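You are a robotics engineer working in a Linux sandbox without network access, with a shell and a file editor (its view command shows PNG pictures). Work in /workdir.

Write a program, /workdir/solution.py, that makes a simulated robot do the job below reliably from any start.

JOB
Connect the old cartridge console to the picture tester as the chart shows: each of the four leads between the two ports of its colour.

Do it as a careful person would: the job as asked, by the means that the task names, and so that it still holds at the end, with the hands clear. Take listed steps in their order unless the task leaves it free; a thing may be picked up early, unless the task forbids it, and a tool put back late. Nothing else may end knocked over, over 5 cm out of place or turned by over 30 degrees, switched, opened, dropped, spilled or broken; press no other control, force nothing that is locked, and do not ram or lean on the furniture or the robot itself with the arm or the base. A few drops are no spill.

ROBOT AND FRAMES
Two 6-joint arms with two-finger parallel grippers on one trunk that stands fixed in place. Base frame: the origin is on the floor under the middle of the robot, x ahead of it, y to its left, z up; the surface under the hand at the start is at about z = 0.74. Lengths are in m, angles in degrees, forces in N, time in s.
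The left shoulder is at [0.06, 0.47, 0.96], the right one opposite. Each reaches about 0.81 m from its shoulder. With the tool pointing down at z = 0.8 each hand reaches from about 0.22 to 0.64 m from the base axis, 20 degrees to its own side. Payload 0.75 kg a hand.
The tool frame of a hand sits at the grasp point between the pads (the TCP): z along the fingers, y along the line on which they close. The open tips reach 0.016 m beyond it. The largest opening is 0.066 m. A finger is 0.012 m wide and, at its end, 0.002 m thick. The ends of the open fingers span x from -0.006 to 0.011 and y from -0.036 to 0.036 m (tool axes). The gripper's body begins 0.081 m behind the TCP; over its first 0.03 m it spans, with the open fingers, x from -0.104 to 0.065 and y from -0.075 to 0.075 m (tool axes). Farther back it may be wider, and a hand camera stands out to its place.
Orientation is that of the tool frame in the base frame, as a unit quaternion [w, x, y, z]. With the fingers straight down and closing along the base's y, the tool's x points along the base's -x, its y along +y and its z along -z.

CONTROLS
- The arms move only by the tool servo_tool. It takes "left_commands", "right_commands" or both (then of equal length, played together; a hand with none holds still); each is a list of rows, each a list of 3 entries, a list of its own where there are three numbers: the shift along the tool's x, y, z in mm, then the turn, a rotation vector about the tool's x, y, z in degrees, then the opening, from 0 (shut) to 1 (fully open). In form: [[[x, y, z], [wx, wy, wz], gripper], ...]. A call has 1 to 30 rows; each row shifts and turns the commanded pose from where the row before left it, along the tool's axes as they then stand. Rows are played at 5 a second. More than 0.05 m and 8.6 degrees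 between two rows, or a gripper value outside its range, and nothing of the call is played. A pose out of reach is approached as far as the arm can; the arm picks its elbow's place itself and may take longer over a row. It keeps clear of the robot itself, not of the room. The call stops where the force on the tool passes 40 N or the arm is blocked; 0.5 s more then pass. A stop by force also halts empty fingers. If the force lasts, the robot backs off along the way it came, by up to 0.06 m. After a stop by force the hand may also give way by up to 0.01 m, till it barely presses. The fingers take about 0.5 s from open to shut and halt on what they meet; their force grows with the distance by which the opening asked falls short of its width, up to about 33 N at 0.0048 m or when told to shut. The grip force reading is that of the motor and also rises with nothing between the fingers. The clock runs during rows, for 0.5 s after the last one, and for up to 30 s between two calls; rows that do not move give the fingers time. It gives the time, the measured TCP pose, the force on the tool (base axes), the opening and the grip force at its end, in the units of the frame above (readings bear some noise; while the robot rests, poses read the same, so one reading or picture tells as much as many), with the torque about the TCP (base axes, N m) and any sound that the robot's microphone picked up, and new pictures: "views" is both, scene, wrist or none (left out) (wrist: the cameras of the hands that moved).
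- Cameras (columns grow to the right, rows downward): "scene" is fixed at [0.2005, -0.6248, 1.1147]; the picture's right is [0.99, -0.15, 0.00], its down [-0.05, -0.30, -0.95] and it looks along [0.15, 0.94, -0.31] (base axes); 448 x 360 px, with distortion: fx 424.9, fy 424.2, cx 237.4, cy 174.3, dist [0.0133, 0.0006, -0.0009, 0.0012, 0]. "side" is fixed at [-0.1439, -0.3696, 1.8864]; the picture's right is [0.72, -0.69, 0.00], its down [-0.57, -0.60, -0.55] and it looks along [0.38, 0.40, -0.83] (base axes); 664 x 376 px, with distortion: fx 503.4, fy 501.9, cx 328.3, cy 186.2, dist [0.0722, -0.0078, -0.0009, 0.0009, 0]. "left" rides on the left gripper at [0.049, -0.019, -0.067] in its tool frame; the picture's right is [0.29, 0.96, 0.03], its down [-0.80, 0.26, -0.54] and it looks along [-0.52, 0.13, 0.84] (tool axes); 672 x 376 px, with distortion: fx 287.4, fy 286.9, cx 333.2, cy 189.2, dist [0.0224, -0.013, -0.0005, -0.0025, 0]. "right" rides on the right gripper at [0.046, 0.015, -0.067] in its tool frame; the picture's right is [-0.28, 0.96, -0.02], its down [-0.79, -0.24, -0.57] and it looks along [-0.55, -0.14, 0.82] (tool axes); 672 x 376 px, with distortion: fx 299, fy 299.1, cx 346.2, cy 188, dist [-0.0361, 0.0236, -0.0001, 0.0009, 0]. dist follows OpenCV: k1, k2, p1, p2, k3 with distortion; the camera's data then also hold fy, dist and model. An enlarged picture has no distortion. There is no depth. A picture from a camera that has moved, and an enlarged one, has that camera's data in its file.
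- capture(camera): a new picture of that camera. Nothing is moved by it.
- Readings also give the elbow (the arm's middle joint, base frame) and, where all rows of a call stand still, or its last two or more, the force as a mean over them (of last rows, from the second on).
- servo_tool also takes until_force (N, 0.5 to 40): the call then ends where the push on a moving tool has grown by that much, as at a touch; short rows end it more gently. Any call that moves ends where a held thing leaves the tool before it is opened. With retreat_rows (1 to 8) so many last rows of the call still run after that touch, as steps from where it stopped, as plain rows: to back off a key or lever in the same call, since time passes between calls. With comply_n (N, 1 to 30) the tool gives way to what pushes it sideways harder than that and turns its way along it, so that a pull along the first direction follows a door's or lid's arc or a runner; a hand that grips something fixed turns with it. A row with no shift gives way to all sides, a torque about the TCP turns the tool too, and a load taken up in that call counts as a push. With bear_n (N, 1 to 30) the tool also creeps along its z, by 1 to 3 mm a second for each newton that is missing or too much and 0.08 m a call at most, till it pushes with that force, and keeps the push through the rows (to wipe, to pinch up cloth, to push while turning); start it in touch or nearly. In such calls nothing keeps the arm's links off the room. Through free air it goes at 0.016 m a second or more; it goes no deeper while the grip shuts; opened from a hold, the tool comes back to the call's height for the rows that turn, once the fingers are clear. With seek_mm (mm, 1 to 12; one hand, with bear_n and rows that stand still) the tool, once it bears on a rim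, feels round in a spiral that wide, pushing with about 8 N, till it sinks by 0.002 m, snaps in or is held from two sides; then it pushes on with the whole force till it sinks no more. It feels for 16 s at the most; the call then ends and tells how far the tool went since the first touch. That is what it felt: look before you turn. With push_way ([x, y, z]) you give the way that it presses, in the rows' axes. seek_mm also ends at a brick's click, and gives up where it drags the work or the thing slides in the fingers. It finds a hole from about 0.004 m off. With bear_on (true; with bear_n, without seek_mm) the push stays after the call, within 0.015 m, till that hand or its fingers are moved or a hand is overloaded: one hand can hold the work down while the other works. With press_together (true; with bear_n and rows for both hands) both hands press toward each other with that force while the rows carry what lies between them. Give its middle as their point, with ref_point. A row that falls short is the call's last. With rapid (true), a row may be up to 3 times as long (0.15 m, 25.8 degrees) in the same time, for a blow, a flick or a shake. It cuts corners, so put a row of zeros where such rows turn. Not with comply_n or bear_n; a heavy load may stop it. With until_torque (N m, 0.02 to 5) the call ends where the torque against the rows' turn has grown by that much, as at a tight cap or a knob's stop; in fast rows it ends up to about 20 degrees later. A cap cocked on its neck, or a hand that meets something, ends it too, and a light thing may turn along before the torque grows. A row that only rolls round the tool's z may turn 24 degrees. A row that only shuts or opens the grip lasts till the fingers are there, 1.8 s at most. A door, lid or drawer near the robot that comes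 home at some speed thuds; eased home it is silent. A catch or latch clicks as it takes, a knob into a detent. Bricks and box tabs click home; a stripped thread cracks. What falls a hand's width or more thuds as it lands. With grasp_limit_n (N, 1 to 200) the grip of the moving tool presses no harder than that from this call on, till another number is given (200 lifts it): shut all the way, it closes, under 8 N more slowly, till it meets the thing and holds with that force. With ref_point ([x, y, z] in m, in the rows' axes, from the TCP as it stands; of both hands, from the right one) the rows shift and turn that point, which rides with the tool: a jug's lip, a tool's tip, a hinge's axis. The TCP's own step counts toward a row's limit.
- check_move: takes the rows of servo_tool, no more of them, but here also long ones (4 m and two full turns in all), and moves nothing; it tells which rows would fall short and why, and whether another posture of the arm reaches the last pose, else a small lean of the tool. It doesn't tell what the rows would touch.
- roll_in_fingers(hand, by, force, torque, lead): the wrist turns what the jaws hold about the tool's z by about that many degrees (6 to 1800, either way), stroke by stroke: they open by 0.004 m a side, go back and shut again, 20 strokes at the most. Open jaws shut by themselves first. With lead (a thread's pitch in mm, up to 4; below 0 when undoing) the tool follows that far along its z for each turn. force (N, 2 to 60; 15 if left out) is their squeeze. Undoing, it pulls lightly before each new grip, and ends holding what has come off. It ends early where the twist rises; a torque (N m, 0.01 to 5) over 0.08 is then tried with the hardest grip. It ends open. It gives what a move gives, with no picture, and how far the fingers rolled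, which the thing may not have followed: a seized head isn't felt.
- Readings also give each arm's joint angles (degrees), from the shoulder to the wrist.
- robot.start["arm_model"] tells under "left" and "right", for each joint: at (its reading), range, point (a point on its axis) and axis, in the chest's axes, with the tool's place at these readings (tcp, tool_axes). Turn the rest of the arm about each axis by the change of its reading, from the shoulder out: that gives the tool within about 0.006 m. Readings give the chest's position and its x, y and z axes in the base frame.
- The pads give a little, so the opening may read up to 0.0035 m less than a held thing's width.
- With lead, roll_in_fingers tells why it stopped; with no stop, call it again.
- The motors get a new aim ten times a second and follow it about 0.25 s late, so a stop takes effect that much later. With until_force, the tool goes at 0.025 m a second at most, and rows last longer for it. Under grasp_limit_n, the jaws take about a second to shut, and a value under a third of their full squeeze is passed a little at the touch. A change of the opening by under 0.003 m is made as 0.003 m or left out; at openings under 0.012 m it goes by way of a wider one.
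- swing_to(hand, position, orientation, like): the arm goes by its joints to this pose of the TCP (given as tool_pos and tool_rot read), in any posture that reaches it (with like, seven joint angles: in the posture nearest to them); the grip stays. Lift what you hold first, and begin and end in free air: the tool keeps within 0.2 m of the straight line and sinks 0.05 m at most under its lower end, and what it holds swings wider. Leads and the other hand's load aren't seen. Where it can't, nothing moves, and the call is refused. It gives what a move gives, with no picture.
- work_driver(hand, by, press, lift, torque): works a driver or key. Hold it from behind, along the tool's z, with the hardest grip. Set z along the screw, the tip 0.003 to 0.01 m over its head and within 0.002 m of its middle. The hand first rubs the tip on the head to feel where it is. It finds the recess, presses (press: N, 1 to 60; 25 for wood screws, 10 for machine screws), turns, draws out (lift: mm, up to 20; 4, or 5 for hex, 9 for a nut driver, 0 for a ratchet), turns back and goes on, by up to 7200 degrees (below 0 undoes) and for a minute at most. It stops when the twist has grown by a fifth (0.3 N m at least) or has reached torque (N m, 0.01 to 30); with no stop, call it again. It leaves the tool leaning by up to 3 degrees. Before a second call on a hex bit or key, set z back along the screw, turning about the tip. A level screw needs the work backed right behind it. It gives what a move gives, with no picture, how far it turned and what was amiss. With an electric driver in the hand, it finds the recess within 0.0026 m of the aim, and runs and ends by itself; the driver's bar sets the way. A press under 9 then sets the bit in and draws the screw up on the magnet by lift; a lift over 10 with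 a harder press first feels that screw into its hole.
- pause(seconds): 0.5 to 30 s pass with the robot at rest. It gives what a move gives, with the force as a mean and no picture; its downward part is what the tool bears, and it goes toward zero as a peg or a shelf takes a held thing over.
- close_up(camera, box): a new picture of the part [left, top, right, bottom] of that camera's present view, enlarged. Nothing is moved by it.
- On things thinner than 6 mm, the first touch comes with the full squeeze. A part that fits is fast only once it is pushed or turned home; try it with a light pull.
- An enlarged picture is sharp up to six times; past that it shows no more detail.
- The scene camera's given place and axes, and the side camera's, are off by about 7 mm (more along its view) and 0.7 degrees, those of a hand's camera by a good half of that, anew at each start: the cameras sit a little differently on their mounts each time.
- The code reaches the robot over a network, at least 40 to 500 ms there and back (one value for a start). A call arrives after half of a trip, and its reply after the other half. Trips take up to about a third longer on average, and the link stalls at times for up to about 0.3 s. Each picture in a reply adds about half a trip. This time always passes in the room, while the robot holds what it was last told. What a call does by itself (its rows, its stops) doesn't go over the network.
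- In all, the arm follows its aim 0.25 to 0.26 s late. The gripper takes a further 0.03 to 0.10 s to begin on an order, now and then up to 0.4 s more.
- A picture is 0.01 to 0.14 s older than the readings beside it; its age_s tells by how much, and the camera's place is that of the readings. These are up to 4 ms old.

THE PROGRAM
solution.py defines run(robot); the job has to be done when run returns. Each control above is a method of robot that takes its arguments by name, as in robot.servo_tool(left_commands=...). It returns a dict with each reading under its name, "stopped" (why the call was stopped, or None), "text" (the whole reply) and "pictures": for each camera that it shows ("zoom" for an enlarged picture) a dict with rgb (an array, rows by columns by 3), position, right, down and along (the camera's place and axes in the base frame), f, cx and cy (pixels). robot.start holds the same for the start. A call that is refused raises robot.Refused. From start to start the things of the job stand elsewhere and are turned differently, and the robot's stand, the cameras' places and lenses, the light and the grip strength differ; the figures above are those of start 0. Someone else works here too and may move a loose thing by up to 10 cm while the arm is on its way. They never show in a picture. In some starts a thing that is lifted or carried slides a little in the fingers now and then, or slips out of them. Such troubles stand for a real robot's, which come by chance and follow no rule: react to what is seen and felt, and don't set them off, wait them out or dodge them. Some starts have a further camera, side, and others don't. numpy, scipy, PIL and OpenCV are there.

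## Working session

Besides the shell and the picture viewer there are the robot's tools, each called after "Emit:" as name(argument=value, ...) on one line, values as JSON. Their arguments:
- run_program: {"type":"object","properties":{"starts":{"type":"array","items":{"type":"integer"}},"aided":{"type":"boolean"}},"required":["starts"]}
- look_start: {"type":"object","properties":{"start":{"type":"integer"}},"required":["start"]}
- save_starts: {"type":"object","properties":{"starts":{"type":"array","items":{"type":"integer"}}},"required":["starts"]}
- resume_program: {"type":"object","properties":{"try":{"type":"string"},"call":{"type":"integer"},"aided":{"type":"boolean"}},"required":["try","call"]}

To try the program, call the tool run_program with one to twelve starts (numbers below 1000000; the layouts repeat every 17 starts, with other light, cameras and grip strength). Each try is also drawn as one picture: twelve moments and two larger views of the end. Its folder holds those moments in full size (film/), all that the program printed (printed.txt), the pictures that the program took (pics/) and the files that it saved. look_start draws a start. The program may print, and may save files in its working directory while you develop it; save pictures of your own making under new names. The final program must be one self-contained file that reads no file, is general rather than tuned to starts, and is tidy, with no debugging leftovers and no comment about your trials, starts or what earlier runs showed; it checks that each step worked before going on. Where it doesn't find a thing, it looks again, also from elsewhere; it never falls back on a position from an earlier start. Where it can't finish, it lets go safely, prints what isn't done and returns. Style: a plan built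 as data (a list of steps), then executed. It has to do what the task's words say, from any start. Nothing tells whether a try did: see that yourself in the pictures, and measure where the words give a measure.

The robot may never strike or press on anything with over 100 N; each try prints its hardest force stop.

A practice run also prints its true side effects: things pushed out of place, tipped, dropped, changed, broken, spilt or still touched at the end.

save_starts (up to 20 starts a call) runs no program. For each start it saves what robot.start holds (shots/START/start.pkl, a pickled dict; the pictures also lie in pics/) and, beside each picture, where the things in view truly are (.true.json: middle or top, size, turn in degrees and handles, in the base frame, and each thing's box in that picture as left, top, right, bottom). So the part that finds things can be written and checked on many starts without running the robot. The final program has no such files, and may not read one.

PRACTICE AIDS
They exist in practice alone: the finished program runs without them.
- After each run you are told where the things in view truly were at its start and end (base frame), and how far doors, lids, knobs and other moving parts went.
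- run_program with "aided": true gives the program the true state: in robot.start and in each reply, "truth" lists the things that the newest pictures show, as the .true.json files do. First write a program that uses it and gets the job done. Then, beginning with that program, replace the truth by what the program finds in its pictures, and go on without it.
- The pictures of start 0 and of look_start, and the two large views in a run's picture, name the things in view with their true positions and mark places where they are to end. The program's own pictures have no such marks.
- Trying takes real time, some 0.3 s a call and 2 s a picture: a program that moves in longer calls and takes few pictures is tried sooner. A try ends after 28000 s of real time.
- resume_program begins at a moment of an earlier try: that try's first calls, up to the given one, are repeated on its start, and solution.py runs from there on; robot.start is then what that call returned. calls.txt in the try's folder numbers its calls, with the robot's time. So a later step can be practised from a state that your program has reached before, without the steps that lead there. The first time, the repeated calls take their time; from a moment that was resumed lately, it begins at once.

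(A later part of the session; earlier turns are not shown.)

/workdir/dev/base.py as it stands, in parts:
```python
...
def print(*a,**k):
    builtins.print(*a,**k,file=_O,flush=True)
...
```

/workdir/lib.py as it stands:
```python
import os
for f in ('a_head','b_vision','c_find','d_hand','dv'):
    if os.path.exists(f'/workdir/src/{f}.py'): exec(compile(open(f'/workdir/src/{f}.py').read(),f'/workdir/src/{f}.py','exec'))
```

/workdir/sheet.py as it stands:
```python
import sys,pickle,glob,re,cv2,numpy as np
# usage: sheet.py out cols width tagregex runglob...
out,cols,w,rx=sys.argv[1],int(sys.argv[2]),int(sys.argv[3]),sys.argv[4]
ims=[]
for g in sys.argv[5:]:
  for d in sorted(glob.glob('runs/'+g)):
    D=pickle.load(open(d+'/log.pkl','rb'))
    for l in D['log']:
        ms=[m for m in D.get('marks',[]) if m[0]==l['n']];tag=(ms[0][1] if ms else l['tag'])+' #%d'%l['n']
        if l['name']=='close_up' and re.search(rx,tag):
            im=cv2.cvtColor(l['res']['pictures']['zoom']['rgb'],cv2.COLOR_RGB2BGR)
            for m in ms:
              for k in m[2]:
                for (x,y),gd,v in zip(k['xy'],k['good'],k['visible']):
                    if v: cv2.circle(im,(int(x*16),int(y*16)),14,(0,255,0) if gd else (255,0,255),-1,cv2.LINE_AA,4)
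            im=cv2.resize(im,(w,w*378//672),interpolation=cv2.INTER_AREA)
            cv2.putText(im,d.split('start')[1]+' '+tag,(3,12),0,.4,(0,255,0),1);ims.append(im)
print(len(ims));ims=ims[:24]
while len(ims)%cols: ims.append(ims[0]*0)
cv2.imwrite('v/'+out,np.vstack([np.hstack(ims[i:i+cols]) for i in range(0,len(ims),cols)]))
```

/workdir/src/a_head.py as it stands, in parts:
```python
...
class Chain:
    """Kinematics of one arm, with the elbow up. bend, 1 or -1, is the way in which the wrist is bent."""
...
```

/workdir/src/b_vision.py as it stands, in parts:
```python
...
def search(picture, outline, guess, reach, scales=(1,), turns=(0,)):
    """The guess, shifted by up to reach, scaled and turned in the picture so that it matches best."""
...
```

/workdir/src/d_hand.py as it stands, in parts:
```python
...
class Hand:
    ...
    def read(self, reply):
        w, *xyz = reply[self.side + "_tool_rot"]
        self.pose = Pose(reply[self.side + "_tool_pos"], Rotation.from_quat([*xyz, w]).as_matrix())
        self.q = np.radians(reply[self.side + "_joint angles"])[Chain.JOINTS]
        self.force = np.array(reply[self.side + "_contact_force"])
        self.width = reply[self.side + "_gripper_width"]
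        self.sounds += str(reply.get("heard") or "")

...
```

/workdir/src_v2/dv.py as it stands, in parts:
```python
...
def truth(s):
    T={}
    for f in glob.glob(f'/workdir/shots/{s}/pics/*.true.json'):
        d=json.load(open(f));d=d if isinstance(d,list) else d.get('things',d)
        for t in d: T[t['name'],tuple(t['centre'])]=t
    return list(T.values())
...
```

```bash
cd /workdir && python3 rep.py 030
```

```text
##### 030_start0
 cdra slide -30 -67 -154 w0.0173 #40 None stopped in row 3 (left hand): the held thing left the tool; the  #51 !! the left arm stopped: stopped in row 3 (left hand): the held thing left the tool; the commanded po | cyel #143 !! the port is not where it was #150 swing_to None stopped (right hand): the arm was blocked (hand on something outs p-13/13.3 | cyel T44 #338 !! the plug does not snap in #345 swing_to None stopped (right hand): the arm was blocked; the commanded pose is  st33 p-22/1.0x4 | cwhi #405 !! the plug does not sit right in the fingers | cwhi #457 !! the plug does not sit right in the fingers | cbla T28 #636 !! the plug does not snap in #643 swing_to None stopped (right hand): the arm was blocked; the commanded pose is  #653 None stopped in row 1 (left hand): the force on the tool passed its  st41 p-3/17.0x4 | cbla #812 !! the plug does not snap in st26 p-10/16.5x4 | cred #931 swing_to None stopped (right hand): the force on the tool passed its limit at 7 #931 !! the right arm stopped: stopped (right hand): the force on the tool passed its limit at 78 N (the  p-20/7.8 | cput w0.0175 #953 None stopped in row 3 (left hand): the arm was blocked; the commande #965 !! the left arm stopped: stopped in row 3 (left hand): the arm was blocked; the commanded pose is no | cput w0.0173 #983 None stopped in row 3 (left hand): the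 arm was blocked; the commande #995 !! the left arm stopped: stopped in row 3 (left hand): the arm was blocked; the commanded pose is no | twhi w0.0 #1033 !! the fingers did not close on the plug alone | twhi #1058 None stopped in row 1 (right hand): the force on the tool passed it #1058 !! the right arm stopped: stopped in row 1 (right hand): the force on the tool passed its limit at  | tbla #1078 !! the plug is not where it was | tbla #1094 !! the plug is not where it was | tyel aside #1171 !! the left arm stopped: out of reach | tyel T44 #1239 !! the left arm stopped: out of reach | tred T31 #1351 !! the right arm stopped: out of reach st32 | tred #1483 !! the right arm stopped: out of reach st35 | cins r32 | cdra slide -28 -37 -154 w0.0173 #1545 None stopped in row 3 (left hand): the arm was blocked; the command #1556 !! the left arm stopped: stopped in row 3 (left hand): the arm was blocked; the commanded pose is n | cdra slide -15 -30 w0.0173 #1575 None stopped in row 2 (left hand): the arm was blocked; the command #1586 !! the left arm stopped: stopped in row 2 (left hand): the arm was blocked; the commanded pose is n | ccom nopanel | cyel #1680 !! the right arm stopped: out of reach p-21/8.5 | cyel #1694 !! the right arm stopped: out of reach | cwhi nohold #1736 !! the plug does not sit right in the fingers | cwhi w0.0027 #1783 !! the fingers did not close on the plug alone | cbla #1806 !! the plug is not where it was | cbla #1823 !! the plug is not where it was | cput w0.0173 #1840 None stopped in row 3 (left hand): the arm was blocked (hand on som #1852 !! the left arm stopped: stopped in row 3 (left hand): the arm was blocked (hand on something outsi | twhi #1878 None stopped in row 2 (right hand): the force on the tool passed it #1878 !! the right arm stopped: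 stopped in row 2 (right hand): the force on the tool passed its limit at  | twhi #1895 None stopped in row 2 (right hand): the force on the tool passed it #1895 !! the right arm stopped: stopped in row 2 (right hand): the force on the tool passed its limit at  | tyel #1930 !! the plug does not sit right in the fingers | tyel T43 p-15/8.5 | tbla #2045 !! the plug is not where it was | tbla aside T28 #2164 !! the port is not where it was p-20/16.4 | tred aside p-20/8.0 | tins r60 y58 | cins r34 y52 | snaps 4 t=2748 END cpu 411 
##### 030_start3
 cexp nopanel nopanel | cyel #116 None stopped in row 2 (left hand): the held thing left the tool; the #116 !! the left arm stopped: stopped in row 2 (left hand): the held thing left the tool; the commanded p p-16/21.4 | cyel w0.0048 #165 !! the fingers did not close on the plug alone | cbla #241 !! the port is not where it was p-16/16.5 | cbla #332 None stopped in row 2 (left hand): the held thing left the tool; the #332 !! the left arm stopped: stopped in row 2 (left hand): the held thing left the tool; the commanded p p-20/17.3 | cwhi #478 !! the plug does not snap in st24 p-9/13.4x2 | cwhi #540 !! the plug does not sit right in the fingers | cred #638 None stopped in row 19 (left hand): the held thing left the tool; th #638 !! the left arm stopped: stopped in row 19 (left hand): the held thing left the tool; the commanded  st13 p-19/13.8 | cred #696 !! the table is not where it should be | twhi #727 None stopped in row 1 (right hand): the force on the tool passed its #727 !! the right arm stopped: stopped in row 1 (right hand): the force on the tool passed its limit at 4 | twhi #746 None stopped in row 1 (right hand): the force on the tool passed its #746 !! the right arm stopped: stopped in row 1 (right hand): the force on the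 tool passed its limit at 5 | tbla p-11/8.7 | tyel aside #878 !! it found no way there; nothing moved | tyel #916 !! it found no way there; nothing moved | tred aside aside #1055 None stopped in row 8 (right hand): the held thing left the tool; t #1055 !! the right arm stopped: stopped in row 8 (right hand): the held thing left the tool; the commande p-23/15.5 | tred w0.0048 #1109 !! the fingers did not close on the plug alone | tins b47 | cyel w0.0054 #1177 !! the fingers did not close on the plug alone | cyel w0.0048 #1217 !! the fingers did not close on the plug alone | cred w0.0042 #1257 !! the fingers did not close on the plug alone | cred w0.0039 #1298 !! the fingers did not close on the plug alone | cwhi p-19/7.0 | cbla #1403 !! no black plug is to be seen nopanel | cbla #1430 !! no black plug is to be seen nopanel nopanel nopanel nopanel nopanel | tred w0.0048 #1479 !! the fingers did not close on the plug alone | tred w0.0048 #1519 !! the fingers did not close on the plug alone | twhi #1542 None stopped in row 1 (right hand): the force on the tool passed it #1542 !! the right arm stopped: stopped in row 1 (right hand): the force on the tool passed its limit at  | twhi #1559 None stopped in row 2 (right hand): the force on the tool passed it #1559 !! the right arm stopped: stopped in row 2 (right hand): the force on the tool passed its limit at  | tyel #1587 !! it found no way there; nothing moved | tyel #1627 !! it found no way there; nothing moved | tins b50 | cins nopanel nopanel nopanel nopanel nopanel #1669 !! the console is not to be seen nopanel nopanel nopanel nopanel nopanel | cins nopanel nopanel nopanel nopanel nopanel #1696 !! the console is not to be seen nopanel | snaps 2 t=2162 END cpu 358 
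##### 030_start4
 cdra slide -44 11 -231 #39 !! the left arm stopped: out of reach | cdra slide -44 11 -231 #55 !! the left arm stopped: out of reach | cwhi #83 !! the left arm stopped: out of reach | cwhi #99 !! the left arm stopped: out of reach | cyel w0.0125 #134 None stopped in row 2 (left hand): the held thing left the tool; the #134 !! the left arm stopped: stopped in row 2 (left hand): the held thing left the tool; the commanded p | cyel w0.0027 #166 !! the fingers did not close on the plug alone | cbla #248 None stopped in row 4 (left hand): the held thing left the tool; the #248 !! the left arm stopped: stopped in row 4 (left hand): the held thing left the tool; the commanded p #254 swing_to None stopped (right hand): the arm was blocked (hand on something outs p-12/15.8 | cbla #284 !! there is no room to grip the plug | cred nohold st23 p-14/7.8x4 | tbla w0.0106 #585 !! the plug does not snap in st26 p-2/19.0x4 | tbla #621 !! no black plug is to be seen | twhi aside T21 #736 None stopped in row 1 (right hand): the held thing left the tool; th #736 !! the right arm stopped: stopped in row 1 (right hand): the held thing left the tool; the commanded p-25/21.0 | twhi #771 !! no white plug is to be seen | tred p-28/8.4 | tyel aside p-14/7.8 | tins r55 y54 | cins r29 | cdra slide -29 3 -77 #1002 !! no black plug is to be seen | cdra slide -29 3 -77 #1026 !! no black plug is to be seen | cbla #1059 !! no black plug is to be seen | cbla #1083 !! no black plug is to be seen | cyel aside #1206 swing_to None stopped (right hand): the arm was blocked (hand on something out #1206 !! the right arm stopped: stopped (right hand): the arm was blocked (hand on something outside); th p-16/23.3 | cwhi #1227 !! the left arm stopped: out of reach | cwhi #1246 !! the plug is not where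 it was | tcom nopanel | tbla #1276 !! no black plug is to be seen nopanel nopanel nopanel nopanel nopanel | tbla #1302 None stopped in row 2 (right hand): the force on the tool passed it #1302 !! the right arm stopped: stopped in row 2 (right hand): the force on the tool passed its limit at  nopanel nopanel nopanel nopanel nopanel | twhi #1335 !! the plug is not where it was nopanel nopanel nopanel nopanel nopanel | twhi #1362 !! the plug is not where it was nopanel nopanel nopanel nopanel nopanel | tins nopanel nopanel nopanel nopanel nopanel #1389 !! the tester is not to be seen nopanel nopanel nopanel nopanel nopanel | tins nopanel nopanel nopanel nopanel nopanel #1416 !! the tester is not to be seen nopanel nopanel nopanel nopanel nopanel | cins r18 y43 | snaps 4 t=1700 END cpu 374 
##### 030_start10
 cdra slide -42 26 -231 aside #58 !! the left arm stopped: out of reach | cdra slide -42 26 -231 w0.0139 #87 None stopped in row 1 (left hand): the force on the tool passed its l #98 !! the left arm stopped: stopped in row 1 (left hand): the force on the tool passed its limit at 40 N | cwhi st18 p-10/6.3x2 | cyel aside #376 !! the port is not where it was p-17/13.5 | cyel p-15/7.5 | cbla #528 !! the right arm stopped: out of reach | cbla #593 !! the right arm stopped: out of reach | cred aside nopanel #687 !! the port is not to be seen | cred nopanel #744 !! the port is not to be seen | tred aside aside aside #891 !! the plug does not stay where it can be gripped | tred aside aside aside #1010 !! the plug does not stay where it can be gripped | tyel aside p-14/8.0 | twhi w0.001 #1146 !! the fingers did not close on the plug alone | twhi #1173 !! no white plug is to be seen | tbla p-12/9.4 | tins b35 y51 | cins w58 y55 | cbla #1309 !! the right arm stopped: out of reach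 | cbla #1371 !! the right arm stopped: out of reach | cred aside w0.0106 nopanel #1467 !! the port is not to be seen | cred aside nopanel #1558 !! the port is not to be seen | twhi #1609 !! no white plug is to be seen | twhi #1631 !! no white plug is to be seen | tred aside aside T45 #1785 None stopped in row 1 (right hand): the arm was blocked; the comman #1785 !! the right arm stopped: stopped in row 1 (right hand): the arm was blocked; the commanded pose is #1795 None stopped in row 5 (right hand): the arm was blocked; the comman st13 p-17/4.2 | tred w0.0033 #1835 !! the fingers did not close on the plug alone | tins b43 y65 | cins w61 y56 | snaps 4 t=2066 END cpu 304 
```

```bash
cd /workdir && cat > an12.py <<'E'
exec(open('lib.py').read())
import re
for d in sorted(glob.glob('runs/'+sys.argv[1]+'*')):
    D=pickle.load(open(d+'/log.pkl','rb'));L=D['log'];txt=open(d+'/out.txt').read()
    for b in txt.split('== ')[1:]:
        m=re.search(r'#(\d+) bear (\[.*?\]) (\[.*?\])',b);p=re.findall(r'#(\d+) push (\S+) tip\[(\S+).*F\[(\S+)',b)
        if not(m and p): continue
        k=[i for i,x in enumerate(p) if x[1]=='9']+[len(p)];p=p[:k[1]]
        h='right' if b[0]=='c' else 'left';r=lambda n:L[int(n)-1]['res']
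        spot=re.search(r"hold (\S+) (\S+) (\S+) \['(\[.*?\])",b)
        print(d.split('start')[1],b[0]+b.split()[1][0],spot[4],'land',m[2],m[3],'| push0',np.round(r(p[0][0])[h+'_contact_force']),'end',np.round(r(p[-1][0])[h+'_contact_force']),'mv',np.round(1000*(np.array(r(p[-1][0])[h+'_tool_pos'])-r(p[0][0])[h+'_tool_pos'])),p[-1][2:],'OK' if ' seated ' in b and len(k)==2 else '')
E
python3 an12.py 030 | sed 's/\.\([] ]\)/\1/g; s/  */ /g'
```

```text
0 cy [25 -85 27] land [11.8 17.0 -2.0] [-6.3 -13.5 25.6] | push0 [ -6 -12 26] end [ 2 0 24] mv [2 4 0] ('13.3', '-13') 
0 cy [25 -85 27] land [6.7 18.6 5.0] [-10.1 -18.6 27.8] | push0 [ -5 -11 26] end [-2 -7 26] mv [ 3 3 -0] ('14.7', '-17') 
0 cb [25 -85 27] land [8.9 17.0 7.6] [-5.0 -11.4 27.2] | push0 [ -6 -12 26] end [-2 -6 26] mv [2 3 0] ('15.4', '-12') 
0 cb [25 -85 27] land [10.2 14.6 12.1] [-4.8 -11.5 24.3] | push0 [ -6 -12 26] end [ 1 0 22] mv [ 2 -0 0] ('17.0', '-11') 
0 cr [25 -85 27] land [7.4 15.9 1.4] [-3.0 -6.0 19.1] | push0 [-2 -5 19] end [-2 -3 20] mv [ 0 -0 0] ('7.8', '-20') OK
0 cy [25 -85 27] land [6.9 4.1 5.5] [-2.6 -5.0 15.0] | push0 [-1 -2 14] end [ 0 -0 13] mv [-0 1 0] ('8.5', '-21') OK
0 ty [35 45 48] land [6.3 -6.9 4.3] [-9.7 13.8 26.6] | push0 [-9 12 26] end [-9 13 27] mv [-0 -1 -0] ('8.5', '-15') OK
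0 tb [35 15 48] land [8.7 -11.7 2.1] [-11.4 16.0 26.2] | push0 [-12 16 26] end [-3 4 23] mv [ 3 -5 -0] ('16.4', '-20') 
0 tr [35 72 48] land [1.6 -4.5 4.6] [-16.2 20.4 25.6] | push0 [-17 18 25] end [-16 19 26] mv [ 0 0 -0] ('8.0', '-20') OK
10 cw [25 -85 27] land [3.6 5.8 24.1] [-1.7 -1.8 18.7] | push0 [-2 -2 17] end [-1 -1 17] mv [ 0 0 -0] ('-0.4', '-18') 
10 cy [25 -85 27] land [2.3 4.7 27.3] [-2.6 -3.7 20.1] | push0 [-2 -4 20] end [ 3 5 19] mv [1 1 0] ('13.5', '-17') 
10 cy [25 -85 27] land [2.6 2.0 23.5] [-1.3 -2.8 13.8] | push0 [-3 -3 17] end [-1 -1 14] mv [-0 0 0] ('7.5', '-15') OK
10 ty [35 15 48] land [12.4 -8.7 5.6] [-6.3 9.4 25.0] | push0 [-8 10 24] end [-7 10 24] mv [ 0 -0 0] ('8.0', '-14') OK
10 tb [35 15 48] land [7.7 -10.5 10.5] [-10.5 14.2 25.9] | push0 [-11 14 26] end [-10 10 26] mv [ 0 -2 0] ('9.4', '-12') OK
10 tr [35 45 48] land [6.3 -6.4 2.6] [-11.6 13.3 26.5] | push0 [-9 11 25] end [-9 11 26] mv [ 0 -0 -0] ('4.2', '-17') 
3 cy [35 -45 27] land [3.5 3.7 17.5] [-16.4 -18.7 26.2] | push0 [-13 -18 26] end [-8 -6 21] mv [2 5 0] ('21.4', '-16') 
3 cb [35 -15 27] land [7.0 9.1 16.2] [-12.8 -16.2 26.0] | push0 [-12 -15 24] end [-8 -8 25] mv [1 8 0] ('16.5', '-16') 
3 cb [35 -15 27] land [5.4 12.3 15.9] [-15.5 -18.0 26.7] | push0 [-14 -16 26] end [-9 -7 26] mv [-3 9 0] ('17.3', '-20') 
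3 cw [35 -45 27] land [5.3 4.6 14.8] [-10.4 -15.2 26.4] | push0 [-10 -12 26] end [-11 -15 24] mv [ 0 0 -0] ('13.6', '-15') 
3 cr [65 -80 27] land [8.8 9.7 13.8] [-11.7 -12.2 26.4] | push0 [-12 -12 26] end [ -8 -11 27] mv [ 3 -1 1] ('13.8', '-19') 
3 tb [35 45 48] land [9.5 -18.7 5.5] [-6.4 14.2 30.3] | push0 [-5 11 29] end [-5 9 28] mv [0 0 0] ('8.7', '-11') OK
3 tr [35 72 48] land [11.2 -18.1 4.7] [-7.6 10.7 26.5] | push0 [-8 10 26] end [-6 10 26] mv [ 1 0 -0] ('15.5', '-23') 
3 cw [35 -45 27] land [4.4 4.7 24.3] [-10.4 -11.7 26.9] | push0 [ -9 -12 27] end [ -9 -10 26] mv [0 0 0] ('7.0', '-19') OK
4 cb [25 -85 27] land [8.8 17.5 -1.3] [-6.3 -10.3 23.6] | push0 [ -8 -14 26] end [-0 -3 23] mv [ 2 3 -0] ('15.8', '-12') 
4 tb [35 15 48] land [11.8 -12.1 0.5] [-6.1 7.0 21.4] | push0 [-10 11 25] end [ 0 1 21] mv [ 7 -2 0] ('20.4', '-13') 
4 tw [50 72 48] land [18.6 -3.5 10.0] [-11.9 14.3 26.5] | push0 [-10 12 25] end [-6 8 23] mv [2 1 0] ('21.0', '-25') 
4 tr [35 72 48] land [12.4 -8.4 12.6] [-8.9 9.8 25.3] | push0 [-7 9 24] end [-8 10 25] mv [1 0 0] ('8.4', '-28') OK
4 ty [35 45 48] land [15.8 -5.5 16.8] [-12.7 12.6 26.3] | push0 [-12 12 25] end [-11 12 27] mv [0 0 0] ('7.8', '-14') OK
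4 cy [25 -85 27] land [7.3 16.2 -9.0] [-7.2 -11.4 24.1] | push0 [-1 -1 22] end [-1 -0 22] mv [ 0 0 -0] ('23.3', '-16') OK
```

```bash
cd /workdir && sed -n '/console compare/,/#117/p' runs/030_start3/out.txt | grep -v sink | cut -c1-150 | head -48; python3 - <<'E'
import pickle
D=pickle.load(open('/workdir/runs/030_start3/log.pkl','rb'));last=None
for l in D['log'][:700]:
    t=[(t['centre'][:2],t['yaw']) for t in l['res'].get('truth') or [] if 'console' in t['name']]
    if t and t!=last: print(l['n'],t,end=' ');last=t
E
```

```text
== console compare_views t=64
  #45 panel [424 46 760][1.5 1.9 -5.4] [(244, 0.92), (244, 0.92), (244, 0.92), (244, 0.92)]
== console yellow t=92
  #53 survey yellow [314 192 728] 94 [(65, 0.95), (32, 0.74)]
  #56 lying yellow [315 196 732] 94 [(63, 0.84), (39, 0.68)]
  #59 lying yellow [314 192 738] 94 [(63, 0.8), (37, 0.59)]
  #67 down err[-1.7 -0.9 12.1] F[2 -1 2] toolz[35 -7]  room26
  #68 shut 0.0093
  #69 hold 26 -15 1 ['[35 -45 27]', '[-0.14 0.40 -0.91]', '[0.94 0.34 0.00]']
  #75 panel [411 51 769][0.8 -0.5 -2.4] [(241, 0.97), (241, 0.97), (241, 0.97), (241, 0.97)]
  #76 held [8.7 -0.4 27.3] tilt 33.9 yaw -1.4 45 0.92 tip[-30.7 20.2 56.7] ang[1.2 0.4] F[-1 -0 0] f778
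  #76 roll -15
  #82 hover [-1.0 -0.9 19.3] [-2.8 -1.5 1.2] [42 55 50 25 67 -164]
  #83 bear [3.5 3.7 17.5] [-16.4 -18.7 26.2] [42 56 50 26 65 -166]
  #89 held [9.2 0.1 27.1] tilt 34.0 yaw -0.9 38 0.88 tip[-11.7 -0.0 4.0] ang[-0.6 -1.2] F[2 -3 -1] f1237
  #90 port d[-1.4 0.8 3.1] 164 0.85 tip[-10.3 -0.8 1.1] ang[-0.7 -1.6] F[1 -3 -1]
  #96 port d[-0.6 0.1 0.3] 193 0.9 tip[-3.3 -0.3 -1.5] ang[0.2 -1.1] F[1 -1 -2]
  #97 steer tip[-1.2 1.2 -0.4] ang[0.4 -0.7] F[-0 -0 -1]
  #98 steer tip[-0.9 -0.1 -0.8] ang[0.3 -0.6] F[-2 2 1]
  #99 steer tip[0.2 -1.0 -0.8] ang[0.3 -0.7] F[-2 2 1]
  #100 steer tip[0.2 -1.1 -0.8] ang[-0.2 -0.5] F[2 -2 -2]
  #101 steer tip[0.2 -0.9 -0.9] ang[-0.3 -0.4] F[2 -2 -2]
  #102 steer tip[0.9 -0.5 -0.8] ang[0.5 -0.7] F[0 -1 -2]
  #103 steer tip[1.2 -0.2 -0.9] ang[-0.4 -0.4] F[-1 0 -1]
  #104 steer tip[1.6 -0.3 -0.5] ang[0.5 -0.6] F[-4 2 2]
  #105 held [9.1 0.1 26.8] tilt 34.0 yaw -0.8 37 0.88 tip[1.3 -0.3 -0.3] ang[0.4 -0.5] F[-4 2 2] f1237
  #106 port d[-0.2 -0.3 -0.1] 193 0.96 tip[1.5 0.0 -0.2] ang[0.4 -0.5] F[-4 2 2]
  #107 push 9 tip[1.7 -0.2 0.2] ang[0.4 -0.4] F[-8 1 -1]
  #108 push 10 tip[1.8 -0.1 0.1] ang[0.3 -0.5] F[-8 -1 0]
  #109 push 12 tip[1.9 -0.0 0.1] ang[0.2 -0.4] F[-11 0 -2]
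  #110 push 14 tip[4.2 1.2 0.8] ang[0.5 -0.2] F[-10 -3 1]
  #111 push 15 tip[4.6 0.9 1.0] ang[0.2 -0.2] F[-12 -1 -1]
  #112 push 16 tip[5.2 0.9 1.2] ang[0.3 -0.2] F[-15 -1 -2]
  #113 push 18 tip[9.2 3.5 1.7] ang[0.8 -0.1] F[-18 1 -1]
  #114 push 20 tip[10.8 4.0 1.8] ang[1.1 0.0] F[-15 -2 2]
  #115 push 21 tip[21.4 11.6 2.8] ang[1.7 0.5] F[-16 -3 -2]
   #116 EVENT servo_tool None stopped in row 2 (left hand): the held thing left the tool; the commanded pose is now the measured one
  #116 SETBACK the left arm stopped: stopped in row 2 (left hand): the held thing left the tool; the commanded pose is now the measured one
  #135 panel [427 66 767][0.7 -0.6 -9.1] [(238, 0.9), (238, 0.9), (238, 0.9), (238, 0.9)]
  #137 panel [420 67 767][0.4 -0.9 -9.3] [(183, 0.9), (183, 0.9), (183, 0.9), (92, 0.44)]
== console yellow t=194
  #140 survey yellow None [(40, 0.68), (28, 0.58)]
  #142 survey yellow [429 64 738] -11 [(45, 0.84), (34, 0.62)]
  #146 lying yellow [417 77 761] -11 [(63, 0.69), (32, 0.54)]
  #148 lying yellow [416 76 764] -11 [(63, 0.74), (36, 0.58)]
  #164 down err[2.3 -2.9 -16.2] F[-1 2 -0] toolz[30 -0]  room14
  #165 shut 0.0048
  #165 SETBACK the fingers did not close on the plug alone
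1 [([0.458, 0.051], -92.0)] 113 [([0.46, 0.053], -93.0)] 115 [([0.465, 0.056], -97.0)] 116 [([0.465, 0.058], -98.0)] 230 [([0.465, 0.058], -99.0)] 231 [([0.466, 0.06], -100.0)] 233 [([0.466, 0.06], -101.0)] 234 [([0.467, 0.062], -103.0)] 235 [([0.468, 0.062], -103.0)] 236 [([0.469, 0.064], -105.0)] 237 [([0.47, 0.065], -106.0)] 302 [([0.47, 0.064], -106.0)] 308 [([0.47, 0.065], -106.0)] 327 [([0.471, 0.066], -108.0)] 328 [([0.471, 0.067], -108.0)] 329 [([0.471, 0.068], -110.0)] 330 [([0.472, 0.07], -111.0)] 331 [([0.473, 0.071], -113.0)] 332 [([0.473, 0.072], -113.0)] 628 [([0.474, 0.072], -113.0)] 635 [([0.474, 0.071], -113.0)] 637 [([0.475, 0.071], -113.0)] 638 [([0.474, 0.074], -114.0)] 
```

```bash
cd /workdir && cat > an13.py <<'E'
exec(open('lib.py').read())
import re
for d in sorted(glob.glob('runs/'+sys.argv[1]+'*')):
    D=pickle.load(open(d+'/log.pkl','rb'));L=D['log'];txt=open(d+'/out.txt').read()
    for b in txt.split('== ')[1:]:
        p=re.findall(r'#(\d+) push (\S+) tip\[(\S+).*F\[(\S+)',b)
        if not p or not re.search(sys.argv[2],d.split('start')[1]+b[0]+b.split()[1][0]): continue
        k=[i for i,x in enumerate(p) if x[1]=='9']+[len(p)];p=p[:k[1]]
        h='right' if b[0]=='c' else 'left';dev=b.split()[0];o=[];t0=None
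        for n,_,dep,F in p:
            r=L[int(n)-1]['res'];t=[t for t in r['truth'] if dev in t['name']]
            t=np.r_[np.array(t[0]['centre'][:2])*1000,t[0]['yaw']] if t else np.full(3,np.nan);t0=t if t0 is None else t0
            o.append('%s/%s'%(F[1:],dep)+(' H(%d,%d,%d) D(%.0f,%.0f,%.0f)'%(*r[h+'_contact_force'],*(t-t0)) if np.abs(t-t0).max()>.5 or n==p[-1][0] else ''))
        print(d.split('start')[1],b[0]+b.split()[1][0],*o)
E
python3 an13.py 030 '^(0tb|4tb|4tw|3tr|3cw|3cr|4tr|0cr|0tr|3cb)'
```

```text
0 cr 7/2.0 8/2.8 11/3.1 13/4.0 10/4.1 15/4.7 16/4.6 18/6.2 20/6.4 19/6.7 25/6.9 26/6.9 20/7.8 H(-2,-3,19) D(0,0,1)
0 tb 8/2.0 9/2.2 12/3.6 11/3.6 12/4.8 14/4.9 17/5.9 H(-8,11,23) D(0,-1,1) 15/8.6 H(-7,9,22) D(0,-2,3) 17/9.0 H(-6,7,25) D(1,-3,3) 16/12.3 H(-2,3,22) D(1,-4,5) 20/16.4 H(-2,4,23) D(2,-6,7)
0 tr 7/1.4 8/1.4 12/1.5 13/1.6 14/1.6 11/2.2 14/3.6 16/4.9 16/6.1 20/8.0 H(-16,19,25) D(0,0,0)
3 cb 6/2.1 7/3.5 H(-10,-12,23) D(0,0,-1) 8/6.3 H(-7,-8,23) D(1,2,-2) 10/6.7 H(-10,-11,24) D(1,2,-2) 12/8.1 H(-6,-7,23) D(1,2,-3) 14/11.8 H(-6,-7,25) D(2,4,-5) 13/13.8 H(-7,-8,23) D(3,4,-5) 16/16.5 H(-7,-7,25) D(4,6,-7)
3 cb 7/2.6 11/3.0 9/3.7 11/4.4 13/5.1 17/6.0 15/8.2 H(-11,-10,23) D(1,1,-2) 17/9.0 H(-12,-12,25) D(1,2,-2) 17/11.0 H(-9,-7,22) D(1,3,-4) 19/13.9 H(-11,-8,23) D(2,5,-5) 20/17.3 H(-9,-7,26) D(3,6,-7)
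3 cw 5/0.2 17/0.5 10/0.5 13/1.0 11/1.0 16/2.0 16/2.1 18/3.2 17/3.3 15/13.6 H(-11,-15,23) D(0,0,0)
3 cr 14/1.7 12/1.7 11/2.1 12/2.9 H(-11,-12,24) D(1,0,0) 14/3.0 H(-10,-12,27) D(1,0,0) 14/3.7 H(-10,-12,24) D(1,0,0) 19/5.8 H(-11,-12,25) D(1,0,0) 16/5.8 H(-10,-12,26) D(1,0,0) 19/6.5 H(-10,-11,25) D(1,0,0) 18/6.8 H(-10,-13,29) D(1,0,0) 19/8.2 H(-8,-9,25) D(1,-1,0) 19/10.2 H(-9,-10,28) D(1,-1,0) 19/13.8 H(-7,-10,27) D(2,-1,0)
3 tr 9/1.7 11/2.0 12/2.0 13/2.1 13/2.1 15/3.9 18/4.4 19/4.6 20/4.8 21/5.8 22/5.9 21/7.9 19/10.7 23/15.5 H(-6,10,25) D(0,0,0)
3 cw 9/0.9 11/1.9 9/2.4 13/2.6 13/3.2 12/3.7 15/4.0 18/4.1 16/5.6 17/6.1 19/7.0 H(-9,-10,26) D(0,0,0)
4 tb 10/2.8 9/2.8 6/3.2 8/4.3 12/5.5 12/6.1 18/6.5 26/7.0 15/6.9 18/7.7 20/8.3 17/10.8 H(-3,3,22) D(2,0,1) 22/10.6 H(-7,9,25) D(2,0,1) 28/10.9 H(-6,7,25) D(2,0,1) 19/12.6 H(-3,5,23) D(2,-1,2) 13/20.4 H(0,0,20) D(7,-2,4)
4 tw 10/1.5 8/1.6 11/3.9 11/5.2 14/6.5 15/6.6 16/6.7 21/7.1 19/7.3 21/7.6 23/8.6 H(-10,11,25) D(1,0,0) 24/10.2 25/21.0 H(-6,7,23) D(1,0,-1)
4 tr 10/1.7 12/1.9 11/2.1 12/2.3 14/3.2 12/3.4 16/3.6 15/5.4 18/5.9 19/6.1 20/7.3 23/7.7 28/8.4 H(-8,9,25) D(0,0,0)
```

```bash
cd /workdir && cat > an14.py <<'E'
exec(open('lib.py').read())
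import re
for d in sorted(sum([glob.glob('runs/'+g+'*') for g in sys.argv[1:]],[]),key=lambda d:int(d.split('start')[1])):
    D=pickle.load(open(d+'/log.pkl','rb'));L=D['log'];txt=open(d+'/out.txt').read()
    for b in txt.split('== ')[1:]:
        p=re.findall(r'#(\d+) push (\S+) tip\[(.*?)\] ang\[(.*?)\] F\[(.*?)\]',b)
        if not p: continue
        n=np.array([int(x[0]) for x in p]);k=np.r_[0,np.where(np.diff(n)>1)[0]+1,len(p)]
        for i,j in zip(k[:-1],k[1:]):
            A=np.array([[float(v) for s in x[2:] for v in s.split()] for x in p[i:j]]);m=(A[:,0]>3)&(A[:,0]<7.7)
            if m.sum()<1: continue
            h='left' if b[0]=='c' else 'right';r=L[n[i]-1]['res'];hd=[x for x in re.findall(r'#(\d+) held \[(.*?)\] tilt (\S+)',b) if int(x[0])<n[i]][-1]
            P=np.array(hd[1].split(),float);t=np.radians(float(hd[2]));low=(P[2]-16)*np.cos(t)-(P[0]+6)*np.sin(t)
            snap='snap' in str(L[n[j-1]-1]['res'].get('heard'));f2=-A[np.argmax(A[:,0]>2.8),5]
            print(d[5:8],d.split('start')[1],b[0]+b.split()[1][0],'F3 %d Fmax %d'%(f2,-A[:,5].min()),'S' if snap else '-','side',A[m,6:].mean(0).round(),'ang',A[m,3:5].mean(0).round(1),'grip %.0f w%.1f deep%.1f'%(r[h+'_grip_force'],r[h+'_gripper_width']*1e3,-low));break
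E
python3 an14.py 023 028 030 | sed 's/\.\([] ]\)/\1/g; s/  */ /g'
```

```text
030 0 cy F3 15 Fmax 19 - side [-1 -5] ang [1.6 0.3] grip 33 w9.7 deep4.9
030 0 cy F3 17 Fmax 21 - side [-1 -3] ang [0.5 0.8] grip 33 w9.7 deep6.8
030 0 cb F3 12 Fmax 16 - side [-0 -2] ang [ 0.7 -0 ] grip 33 w9.7 deep2.4
030 0 cb F3 10 Fmax 15 - side [ 0 -2] ang [ 0.2 -1.3] grip 33 w9.7 deep3.7
030 0 cr F3 11 Fmax 26 S side [-0 -1] ang [-0.2 -0.7] grip 33 w9.7 deep2.0
030 0 cy F3 13 Fmax 23 S side [-0 -2] ang [-0.2 -2 ] grip 33 w9.7 deep4.6
030 0 ty F3 9 Fmax 15 S side [ 3 -4] ang [ 0.6 -1.4] grip 33 w9.7 deep4.6
030 0 tb F3 12 Fmax 20 - side [ 0 -1] ang [-0.1 0.3] grip 33 w10.3 deep5.8
030 0 tr F3 14 Fmax 20 S side [ 2 -2] ang [0.1 0.4] grip 33 w9.7 deep2.9
030 3 cy F3 10 Fmax 18 - side [-2 -1] ang [ 0.3 -0.2] grip 28 w9.3 deep-0.5
030 3 cb F3 7 Fmax 16 - side [-1 -3] ang [0.6 0 ] grip 29 w9.3 deep1.0
030 3 cb F3 11 Fmax 20 - side [ 0 -1] ang [-0.8 -0.2] grip 30 w9.9 deep-0.3
030 3 cw F3 18 Fmax 18 - side [-2 -2] ang [0.6 0.2] grip 29 w9.3 deep-0.1
030 3 cr F3 12 Fmax 19 - side [-1 -1] ang [-0.2 -0.5] grip 29 w9.3 deep-0.0
030 3 tb F3 6 Fmax 12 S side [ 1 -2] ang [-0.3 -0.6] grip 29 w9.3 deep0.3
030 3 tr F3 15 Fmax 23 - side [ 0 -0] ang [0 0.4] grip 29 w9.6 deep-0.9
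030 3 cw F3 13 Fmax 19 S side [-1 -2] ang [0.1 0 ] grip 29 w9.3 deep3.7
028 4 cr F3 10 Fmax 12 S side [ 0 -1] ang [-0.8 0.5] grip 27 w9.9 deep6.2
030 4 cb F3 10 Fmax 18 - side [-0 -0] ang [ 0.6 -2.1] grip 27 w10.3 deep0.8
030 4 cr F3 9 Fmax 11 - side [-2 -3] ang [-0.3 0.2] grip 27 w9.9 deep5.1
030 4 tb F3 6 Fmax 28 - side [ 0 -1] ang [ 0.3 -1.2] grip 28 w10.3 deep5.6
030 4 tw F3 11 Fmax 25 - side [ 1 -0] ang [-1.4 2.1] grip 27 w9.9 deep0.8
030 4 tr F3 14 Fmax 28 S side [ 1 -2] ang [ 0.1 -0.1] grip 26 w9.9 deep5.7
030 4 ty F3 10 Fmax 14 S side [ 1 -2] ang [0.3 0.2] grip 27 w9.9 deep6.9
030 4 cy F3 10 Fmax 20 S side [-1 0] ang [1.6 1.4] grip 27 w10.3 deep2.2
030 10 cw F3 9 Fmax 10 S side [-2 -4] ang [0.5 0.4] grip 33 w9.6 deep7.9
030 10 cy F3 10 Fmax 29 - side [-1 -2] ang [0.8 0.5] grip 33 w10.2 deep4.4
030 10 cy F3 11 Fmax 16 S side [-1 -5] ang [-0.4 0 ] grip 33 w9.6 deep5.2
030 10 ty F3 9 Fmax 14 S side [ 2 -2] ang [-0.4 0.6] grip 33 w9.9 deep5.5
030 10 tb F3 7 Fmax 12 S side [ 1 -2] ang [0.4 0 ] grip 33 w9.9 deep3.3
030 10 tr F3 12 Fmax 17 - side [ 1 -0] ang [-0 0.1] grip 33 w9.6 deep7.2
```

```bash
cd /workdir && for s in 3 4; do grep -hE 'sink| down |force on the tool.*EVENT|EVENT.*force on' runs/030_start$s/out.txt | awk '/sink/{a=b;b=c;c=sprintf("%s/%s ", $4,$7)} /down/{print a,b,c,"|",$5,$8,$9,$10} /EVENT/{print a,b,c,$1,"STOP"}' | tr -d ']' | head -12; done; python3 sheet.py a.png 3 440 '#(404|405|1018|1020|1045|1047|1076|1078|1094)$' '030_start0'; grep -E '#(405|457|1078|1094|1058) ' -B1 runs/030_start0/out.txt | cut -c1-140
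```

```text
12.3/2  11.9/7  11.7/11  | 12.1 2 toolz[35 -7
-13.3/1  -16.9/0  -17.5/8  | -16.2 -0 toolz[30 -0
11.6/2  8.7/2  8.2/10  | 8.5 1 toolz[35 -0
10.6/1  8.1/7  8.0/16  | 9.2 -0 toolz[35 -0
12.7/1  10.5/3  10.3/10  | 11.7 1 toolz[35 -7
9.5/2  7.4/4  7.3/12  | 7.6 0 toolz[35 -0
12.8/0  11.6/2  10.8/10  | 11.2 0 toolz[35 7
-16.0/2  -18.5/1  -20.9/4  #727 STOP
-16.0/2  -18.5/1  -20.9/4  #746 STOP
11.5/2  8.6/1  8.3/11  | 8.6 1 toolz[35 -0
10.0/1  8.0/4  7.8/19  | 7.9 6 toolz[0 -0
7.9/22  12.7/1  11.9/19  | 12.6 -0 toolz[35 11
6.3/1  5.1/5  5.0/14  | 5.0 9 toolz[0 -8
6.7/1  4.3/8  4.4/16  | 7.3 -1 toolz[0 -8
3.4/1  0.5/0  -0.5/11  | -0.1 1 toolz[35 -11
8.9/1  5.8/2  5.0/9  | 5.5 0 toolz[35 -0
-3.2/2  -7.6/2  -7.9/5  | -7.7 2 toolz[35 -0
2.9/1  0.5/6  0.3/13  | 3.1 0 toolz[-15 -0
8.3/1  5.9/4  5.7/12  | 8.2 0 toolz[35 11
7.4/1  4.8/2  3.7/7  | 4.4 1 toolz[35 -0
3.6/0  1.8/10  1.6/14  | 1.9 7 toolz[-15 -0
3.2/2  2.9/5  2.7/12  | 2.9 2 toolz[35 -0
3.8/1  1.8/5  1.7/15  | 5.1 0 toolz[-15 -0
6.8/2  4.8/5  4.6/13  | 4.8 4 toolz[35 -0
7
  #404 panel [415 260 774][0.4 -1.0 -22.7] [(187, 0.95), (186, 0.95), (181, 0.91), (68, 0.33)]
  #405 held [21.3 0.6 15.3] tilt 30.4 yaw 2.9 15 0.23 tip[-23.4 45.6 74.0] ang[1.0 5.4] F[-0 1 1] f788
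  #405 SETBACK the plug does not sit right in the fingers
--
  #456 panel [416 260 775][0.2 -1.1 -22.7] [(206, 0.96), (206, 0.96), (206, 0.96), (205, 0.96)]
  #457 held [16.2 -3.4 27.6] tilt 37.5 yaw -4.5 24 0.37 tip[-18.3 42.2 59.6] ang[3.7 -4.3] F[0 0 1] f806
  #457 SETBACK the plug does not sit right in the fingers
--
  #1055 lying white [402 -63 739] -87 [(64, 0.89), (44, 0.71)]
   #1058 EVENT servo_tool None stopped in row 1 (right hand): the force on the tool passed its limit at 40 N (the readings are from after th
  #1058 SETBACK the right arm stopped: stopped in row 1 (right hand): the force on the tool passed its limit at 40 N (the readings are from 
--
  #1075 lying black [302 -11 737] -98 [(46, 0.72), (32, 0.77)]
  #1078 lying black None [(43, 0.62), (30, 0.72)]
  #1078 SETBACK the plug is not where it was
--
  #1090 survey black [311 -24 739] -101 [(46, 0.78), (36, 0.68)]
  #1094 lying black None [(26, 0.7), (26, 0.68)]
  #1094 SETBACK the plug is not where it was
```

View /workdir/v/a.png

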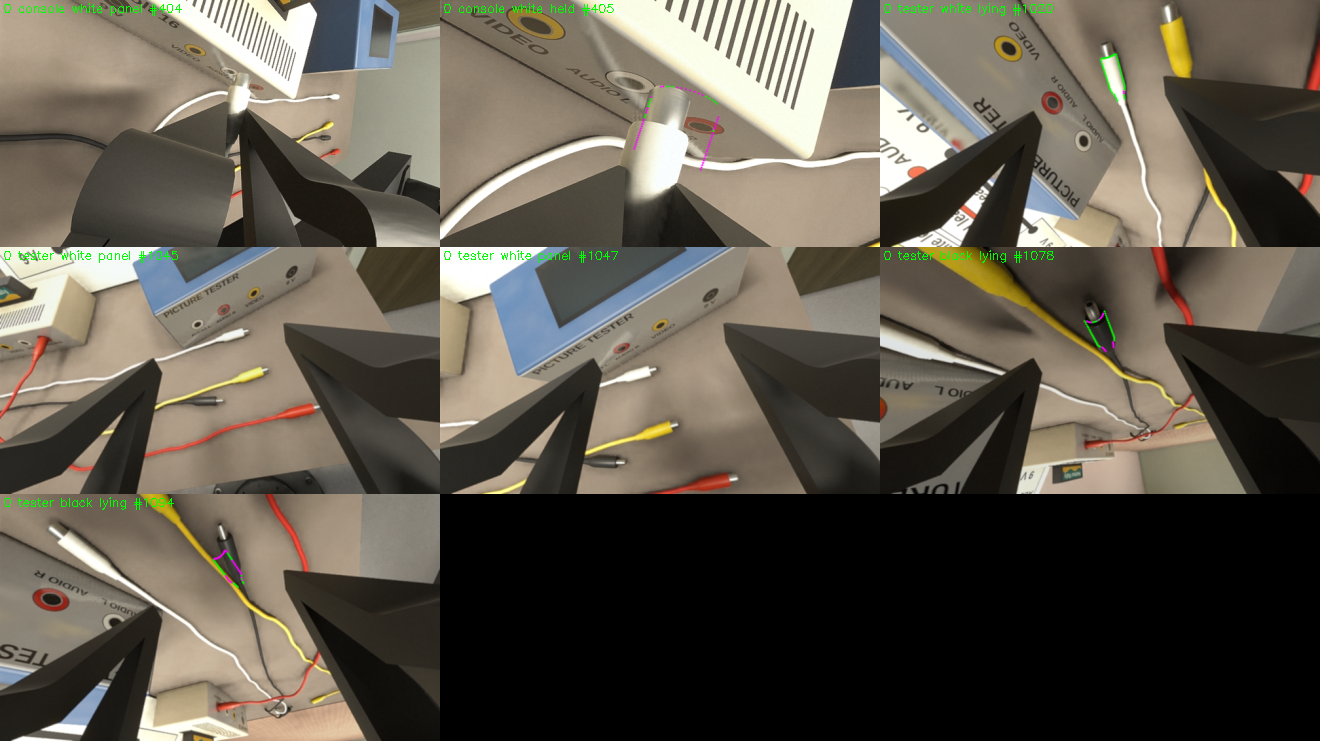

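```bash
cd /workdir && cat > show.py <<'E'
exec(open('lib.py').read())
D=pickle.load(open(f'runs/{sys.argv[1]}/log.pkl','rb'));L=D['log']
for n in sys.argv[2:]:
    l=L[int(n)-1];r=l['res'];a=l['args'];h=a.get('hand') or a.get('camera') or ('left' if 'left_commands' in a else 'right')
    if l['name']=='close_up': continue
    print(n,l['name'][:5],h[0],np.round(np.array(r[h+'_tool_pos'])*1000),'q',np.round(r[h+'_joint angles'])[Chain.JOINTS],'F',np.round(r[h+'_contact_force']),'w',r[h+'_gripper_width'],[x[:230] for x in r['text'].split('\n') if not x.startswith(('left_','right_','chest','t:','truth','heard'))][:2])
E
python3 show.py 030_start4 38 39 82 83; python3 show.py 030_start10 57 58 527 528 86 87; python3 show.py 030_start0 39 40 952 953 1170 1171 1350 1351 927 928 929 930 931; python3 - <<'E'
exec(open('/workdir/lib.py').read())
for s in (0,1,2,3,4,10): print(s,{t['name'][-8:]:t.get('size') for t in truth(s) if any(k in t['name'] for k in('red plug','console','tester'))})
E
```

```text
38 swing l [368. 284. 874.] q [  24.   -2.  141.   65.   15. -124.] F [ 3. -1. -2.] w 0.0661 []
39 servo l [370. 284. 826.] q [  24.    8.  143.  115.   15. -176.] F [ 0. -0.  1.] w 0.0661 ['left hand out of reach, approached as far as the arm can: row 3 (row 3: joint 6 at its end (1 is at the shoulder); short by 0.007 m and 0.0 degrees)', "left joints allow a turn about the tool's z of: [0.0, -350.0]"]
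82 swing l [368. 283. 874.] q [  24.   -1.  141.   65.   16. -124.] F [ 3. -0.  0.] w 0.0661 []
83 servo l [369. 285. 824.] q [  24.    9.  143.  114.   15. -176.] F [-1.  0. -0.] w 0.0661 ['left hand out of reach, approached as far as the arm can: row 3 (row 3: joint 6 at its end (1 is at the shoulder); short by 0.006 m and 0.0 degrees)', "left joints allow a turn about the tool's z of: [0.0, -350.0]"]
57 swing l [303. 364. 877.] q [  -0.   -8.  146.   49.   45. -141.] F [ 2.  0. -1.] w 0.0099 []
58 servo l [304. 364. 790.] q [  -0.   12.  150.   77.   33. -176.] F [-0. -0.  1.] w 0.0099 ['left hand out of reach, approached as far as the arm can: row 5 (row 5: joint 6 at its end (1 is at the shoulder); short by 0.015 m and 0.0 degrees)', "left joints allow a turn about the tool's z of: [0.0, -350.0]"]
527 servo r [438. 181. 823.] q [ 64.  70.  33. -32.  26. 130.] F [-1. -0.  3.] w 0.0 ["right joints allow a turn about the tool's z of: [0.0, 0.0]", 'stops so far: 1, the hardest at 40 N']
528 servo r [438. 181. 822.] q [ 64.  70.  33. -33.  26. 130.] F [-0. -0.  1.] w 0.0 ['right hand out of reach, approached as far as the arm can: row 1 (row 1: joint 2 at its end (1 is at the shoulder); short by 0.015 m and 1.0 degrees)', "right joints allow a turn about the tool's z of: [40.0, -300.0]"]
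86 servo l [488. 183. 835.] q [ 34.  38.  76.   0.  63. 104.] F [ 20. -15.  21.] w 0.0139 ["left joints allow a turn about the tool's z of: [280.0, -70.0]"]
87 servo l [489. 183. 834.] q [ 34.  38.  77.   0.  62. 104.] F [ 5. -3. -2.] w 0.0139 ["left joints allow a turn about the tool's z of: [280.0, -70.0]", 'stops so far: 1, the hardest at 40 N']
39 servo l [491. 256. 825.] q [ 27.  36.  82.  -2.  64. 121.] F [ 3. 16. -0.] w 0.0175 ["left joints allow a turn about the tool's z of: [290.0, -50.0]"]
40 servo l [427. 146. 828.] q [ 40.  36.  81.   3.  63. 120.] F [-1.  1. -1.] w 0.0 ["left joints allow a turn about the tool's z of: [290.0, -50.0]", 'stopped in row 3 (left hand): the held thing left the tool; the commanded pose is now the measured one']
952 servo l [500. 217. 829.] q [ 29.  40.  74.   2.  67. 106.] F [-12. -10.   4.] w 0.0178 ["left joints allow a turn about the tool's z of: [280.0, -60.0]", 'stops so far: 5, the hardest at 78 N']
953 servo l [507. 228. 829.] q [ 28.  40.  74.   2.  67. 107.] F [-1.  2. -4.] w 0.0175 ["left joints allow a turn about the tool's z of: [280.0, -60.0]", 'stops so far: 6, the hardest at 78 N']
1170 swing l [438. -80. 870.] q [ 52.  68.  15.  13.  77. -92.] F [-2.  2.  1.] w 0.0 ['stops so far: 8, the hardest at 78 N']
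1171 servo l [442. -78. 868.] q [ 51.  69.  14.  13.  77. -92.] F [ 1. -1. -0.] w 0.0 ['left hand out of reach, approached as far as the arm can: row 1 (row 1: joint 2 at its end (1 is at the shoulder); short by 0.021 m and 0.0 degrees)', "left joints allow a turn about the tool's z of: [80.0, -260.0]"]
1351 servo r [338. -61. 764.] q [ 65.  36. 109. -80.  24. -61.] F [ 2.  3. -0.] w 0.0097 ["right hand out of reach, approached as far as the arm can: row 16 (row 16: the arm would meet the robot's body; short by 0.004 m and 1.0 degrees)", "right joints allow a turn about the tool's z of: [0.0, -110.0]"]
927 servo r [419. 191. 816.] q [ 64.  67.  44. -43.  11. 138.] F [ 3.  5. 21.] w 0.0205 ["right joints allow a turn about the tool's z of: [30.0, -30.0]", 'stops so far: 4, the hardest at 43 N']
928 servo r [412. 177. 818.] q [ 64.  62.  53. -61.   9. 157.] F [ 3.  8. 12.] w 0.0216 ["right joints allow a turn about the tool's z of: [20.0, -330.0]", 'stops so far: 4, the hardest at 43 N']
929 servo r [404. 167. 827.] q [ 64.  59.  55. -36.  14. 131.] F [ 2.  6. -3.] w 0.024 ["right joints allow a turn about the tool's z of: [40.0, -300.0]", 'stops so far: 4, the hardest at 43 N']
930 servo r [404. 166. 826.] q [ 64.  59.  55. -36.  14. 131.] F [ 1.  1. -0.] w 0.0659 ["right joints allow a turn about the tool's z of: [40.0, -310.0]", 'stops so far: 4, the hardest at 43 N']
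931 swing r [442. 123. 832.] q [ 60.  55.  59. -33.  18. 114.] F [-3. -4.  2.] w 0.0659 ['stops so far: 5, the hardest at 78 N', 'stopped (right hand): the force on the tool passed its limit at 78 N (the readings are from after the stop); the commanded pose is now the measured one']
0 {'red plug': [0.012, 0.012, 0.047], 'e tester': [0.215, 0.103, 0.083], ' console': [0.215, 0.103, 0.092]}
1 {'red plug': [0.012, 0.012, 0.047], 'e tester': [0.216, 0.103, 0.084], ' console': [0.216, 0.103, 0.092]}
2 {'red plug': [0.012, 0.012, 0.046], ' console': [0.211, 0.101, 0.09], 'e tester': [0.211, 0.101, 0.082]}
3 {'red plug': [0.011, 0.011, 0.046], ' console': [0.209, 0.1, 0.089], 'e tester': [0.209, 0.1, 0.081]}
4 {'red plug': [0.012, 0.012, 0.048], 'e tester': [0.219, 0.105, 0.085], ' console': [0.219, 0.105, 0.094]}
10 {'red plug': [0.012, 0.012, 0.047], 'e tester': [0.216, 0.103, 0.084], ' console': [0.216, 0.103, 0.092]}
```

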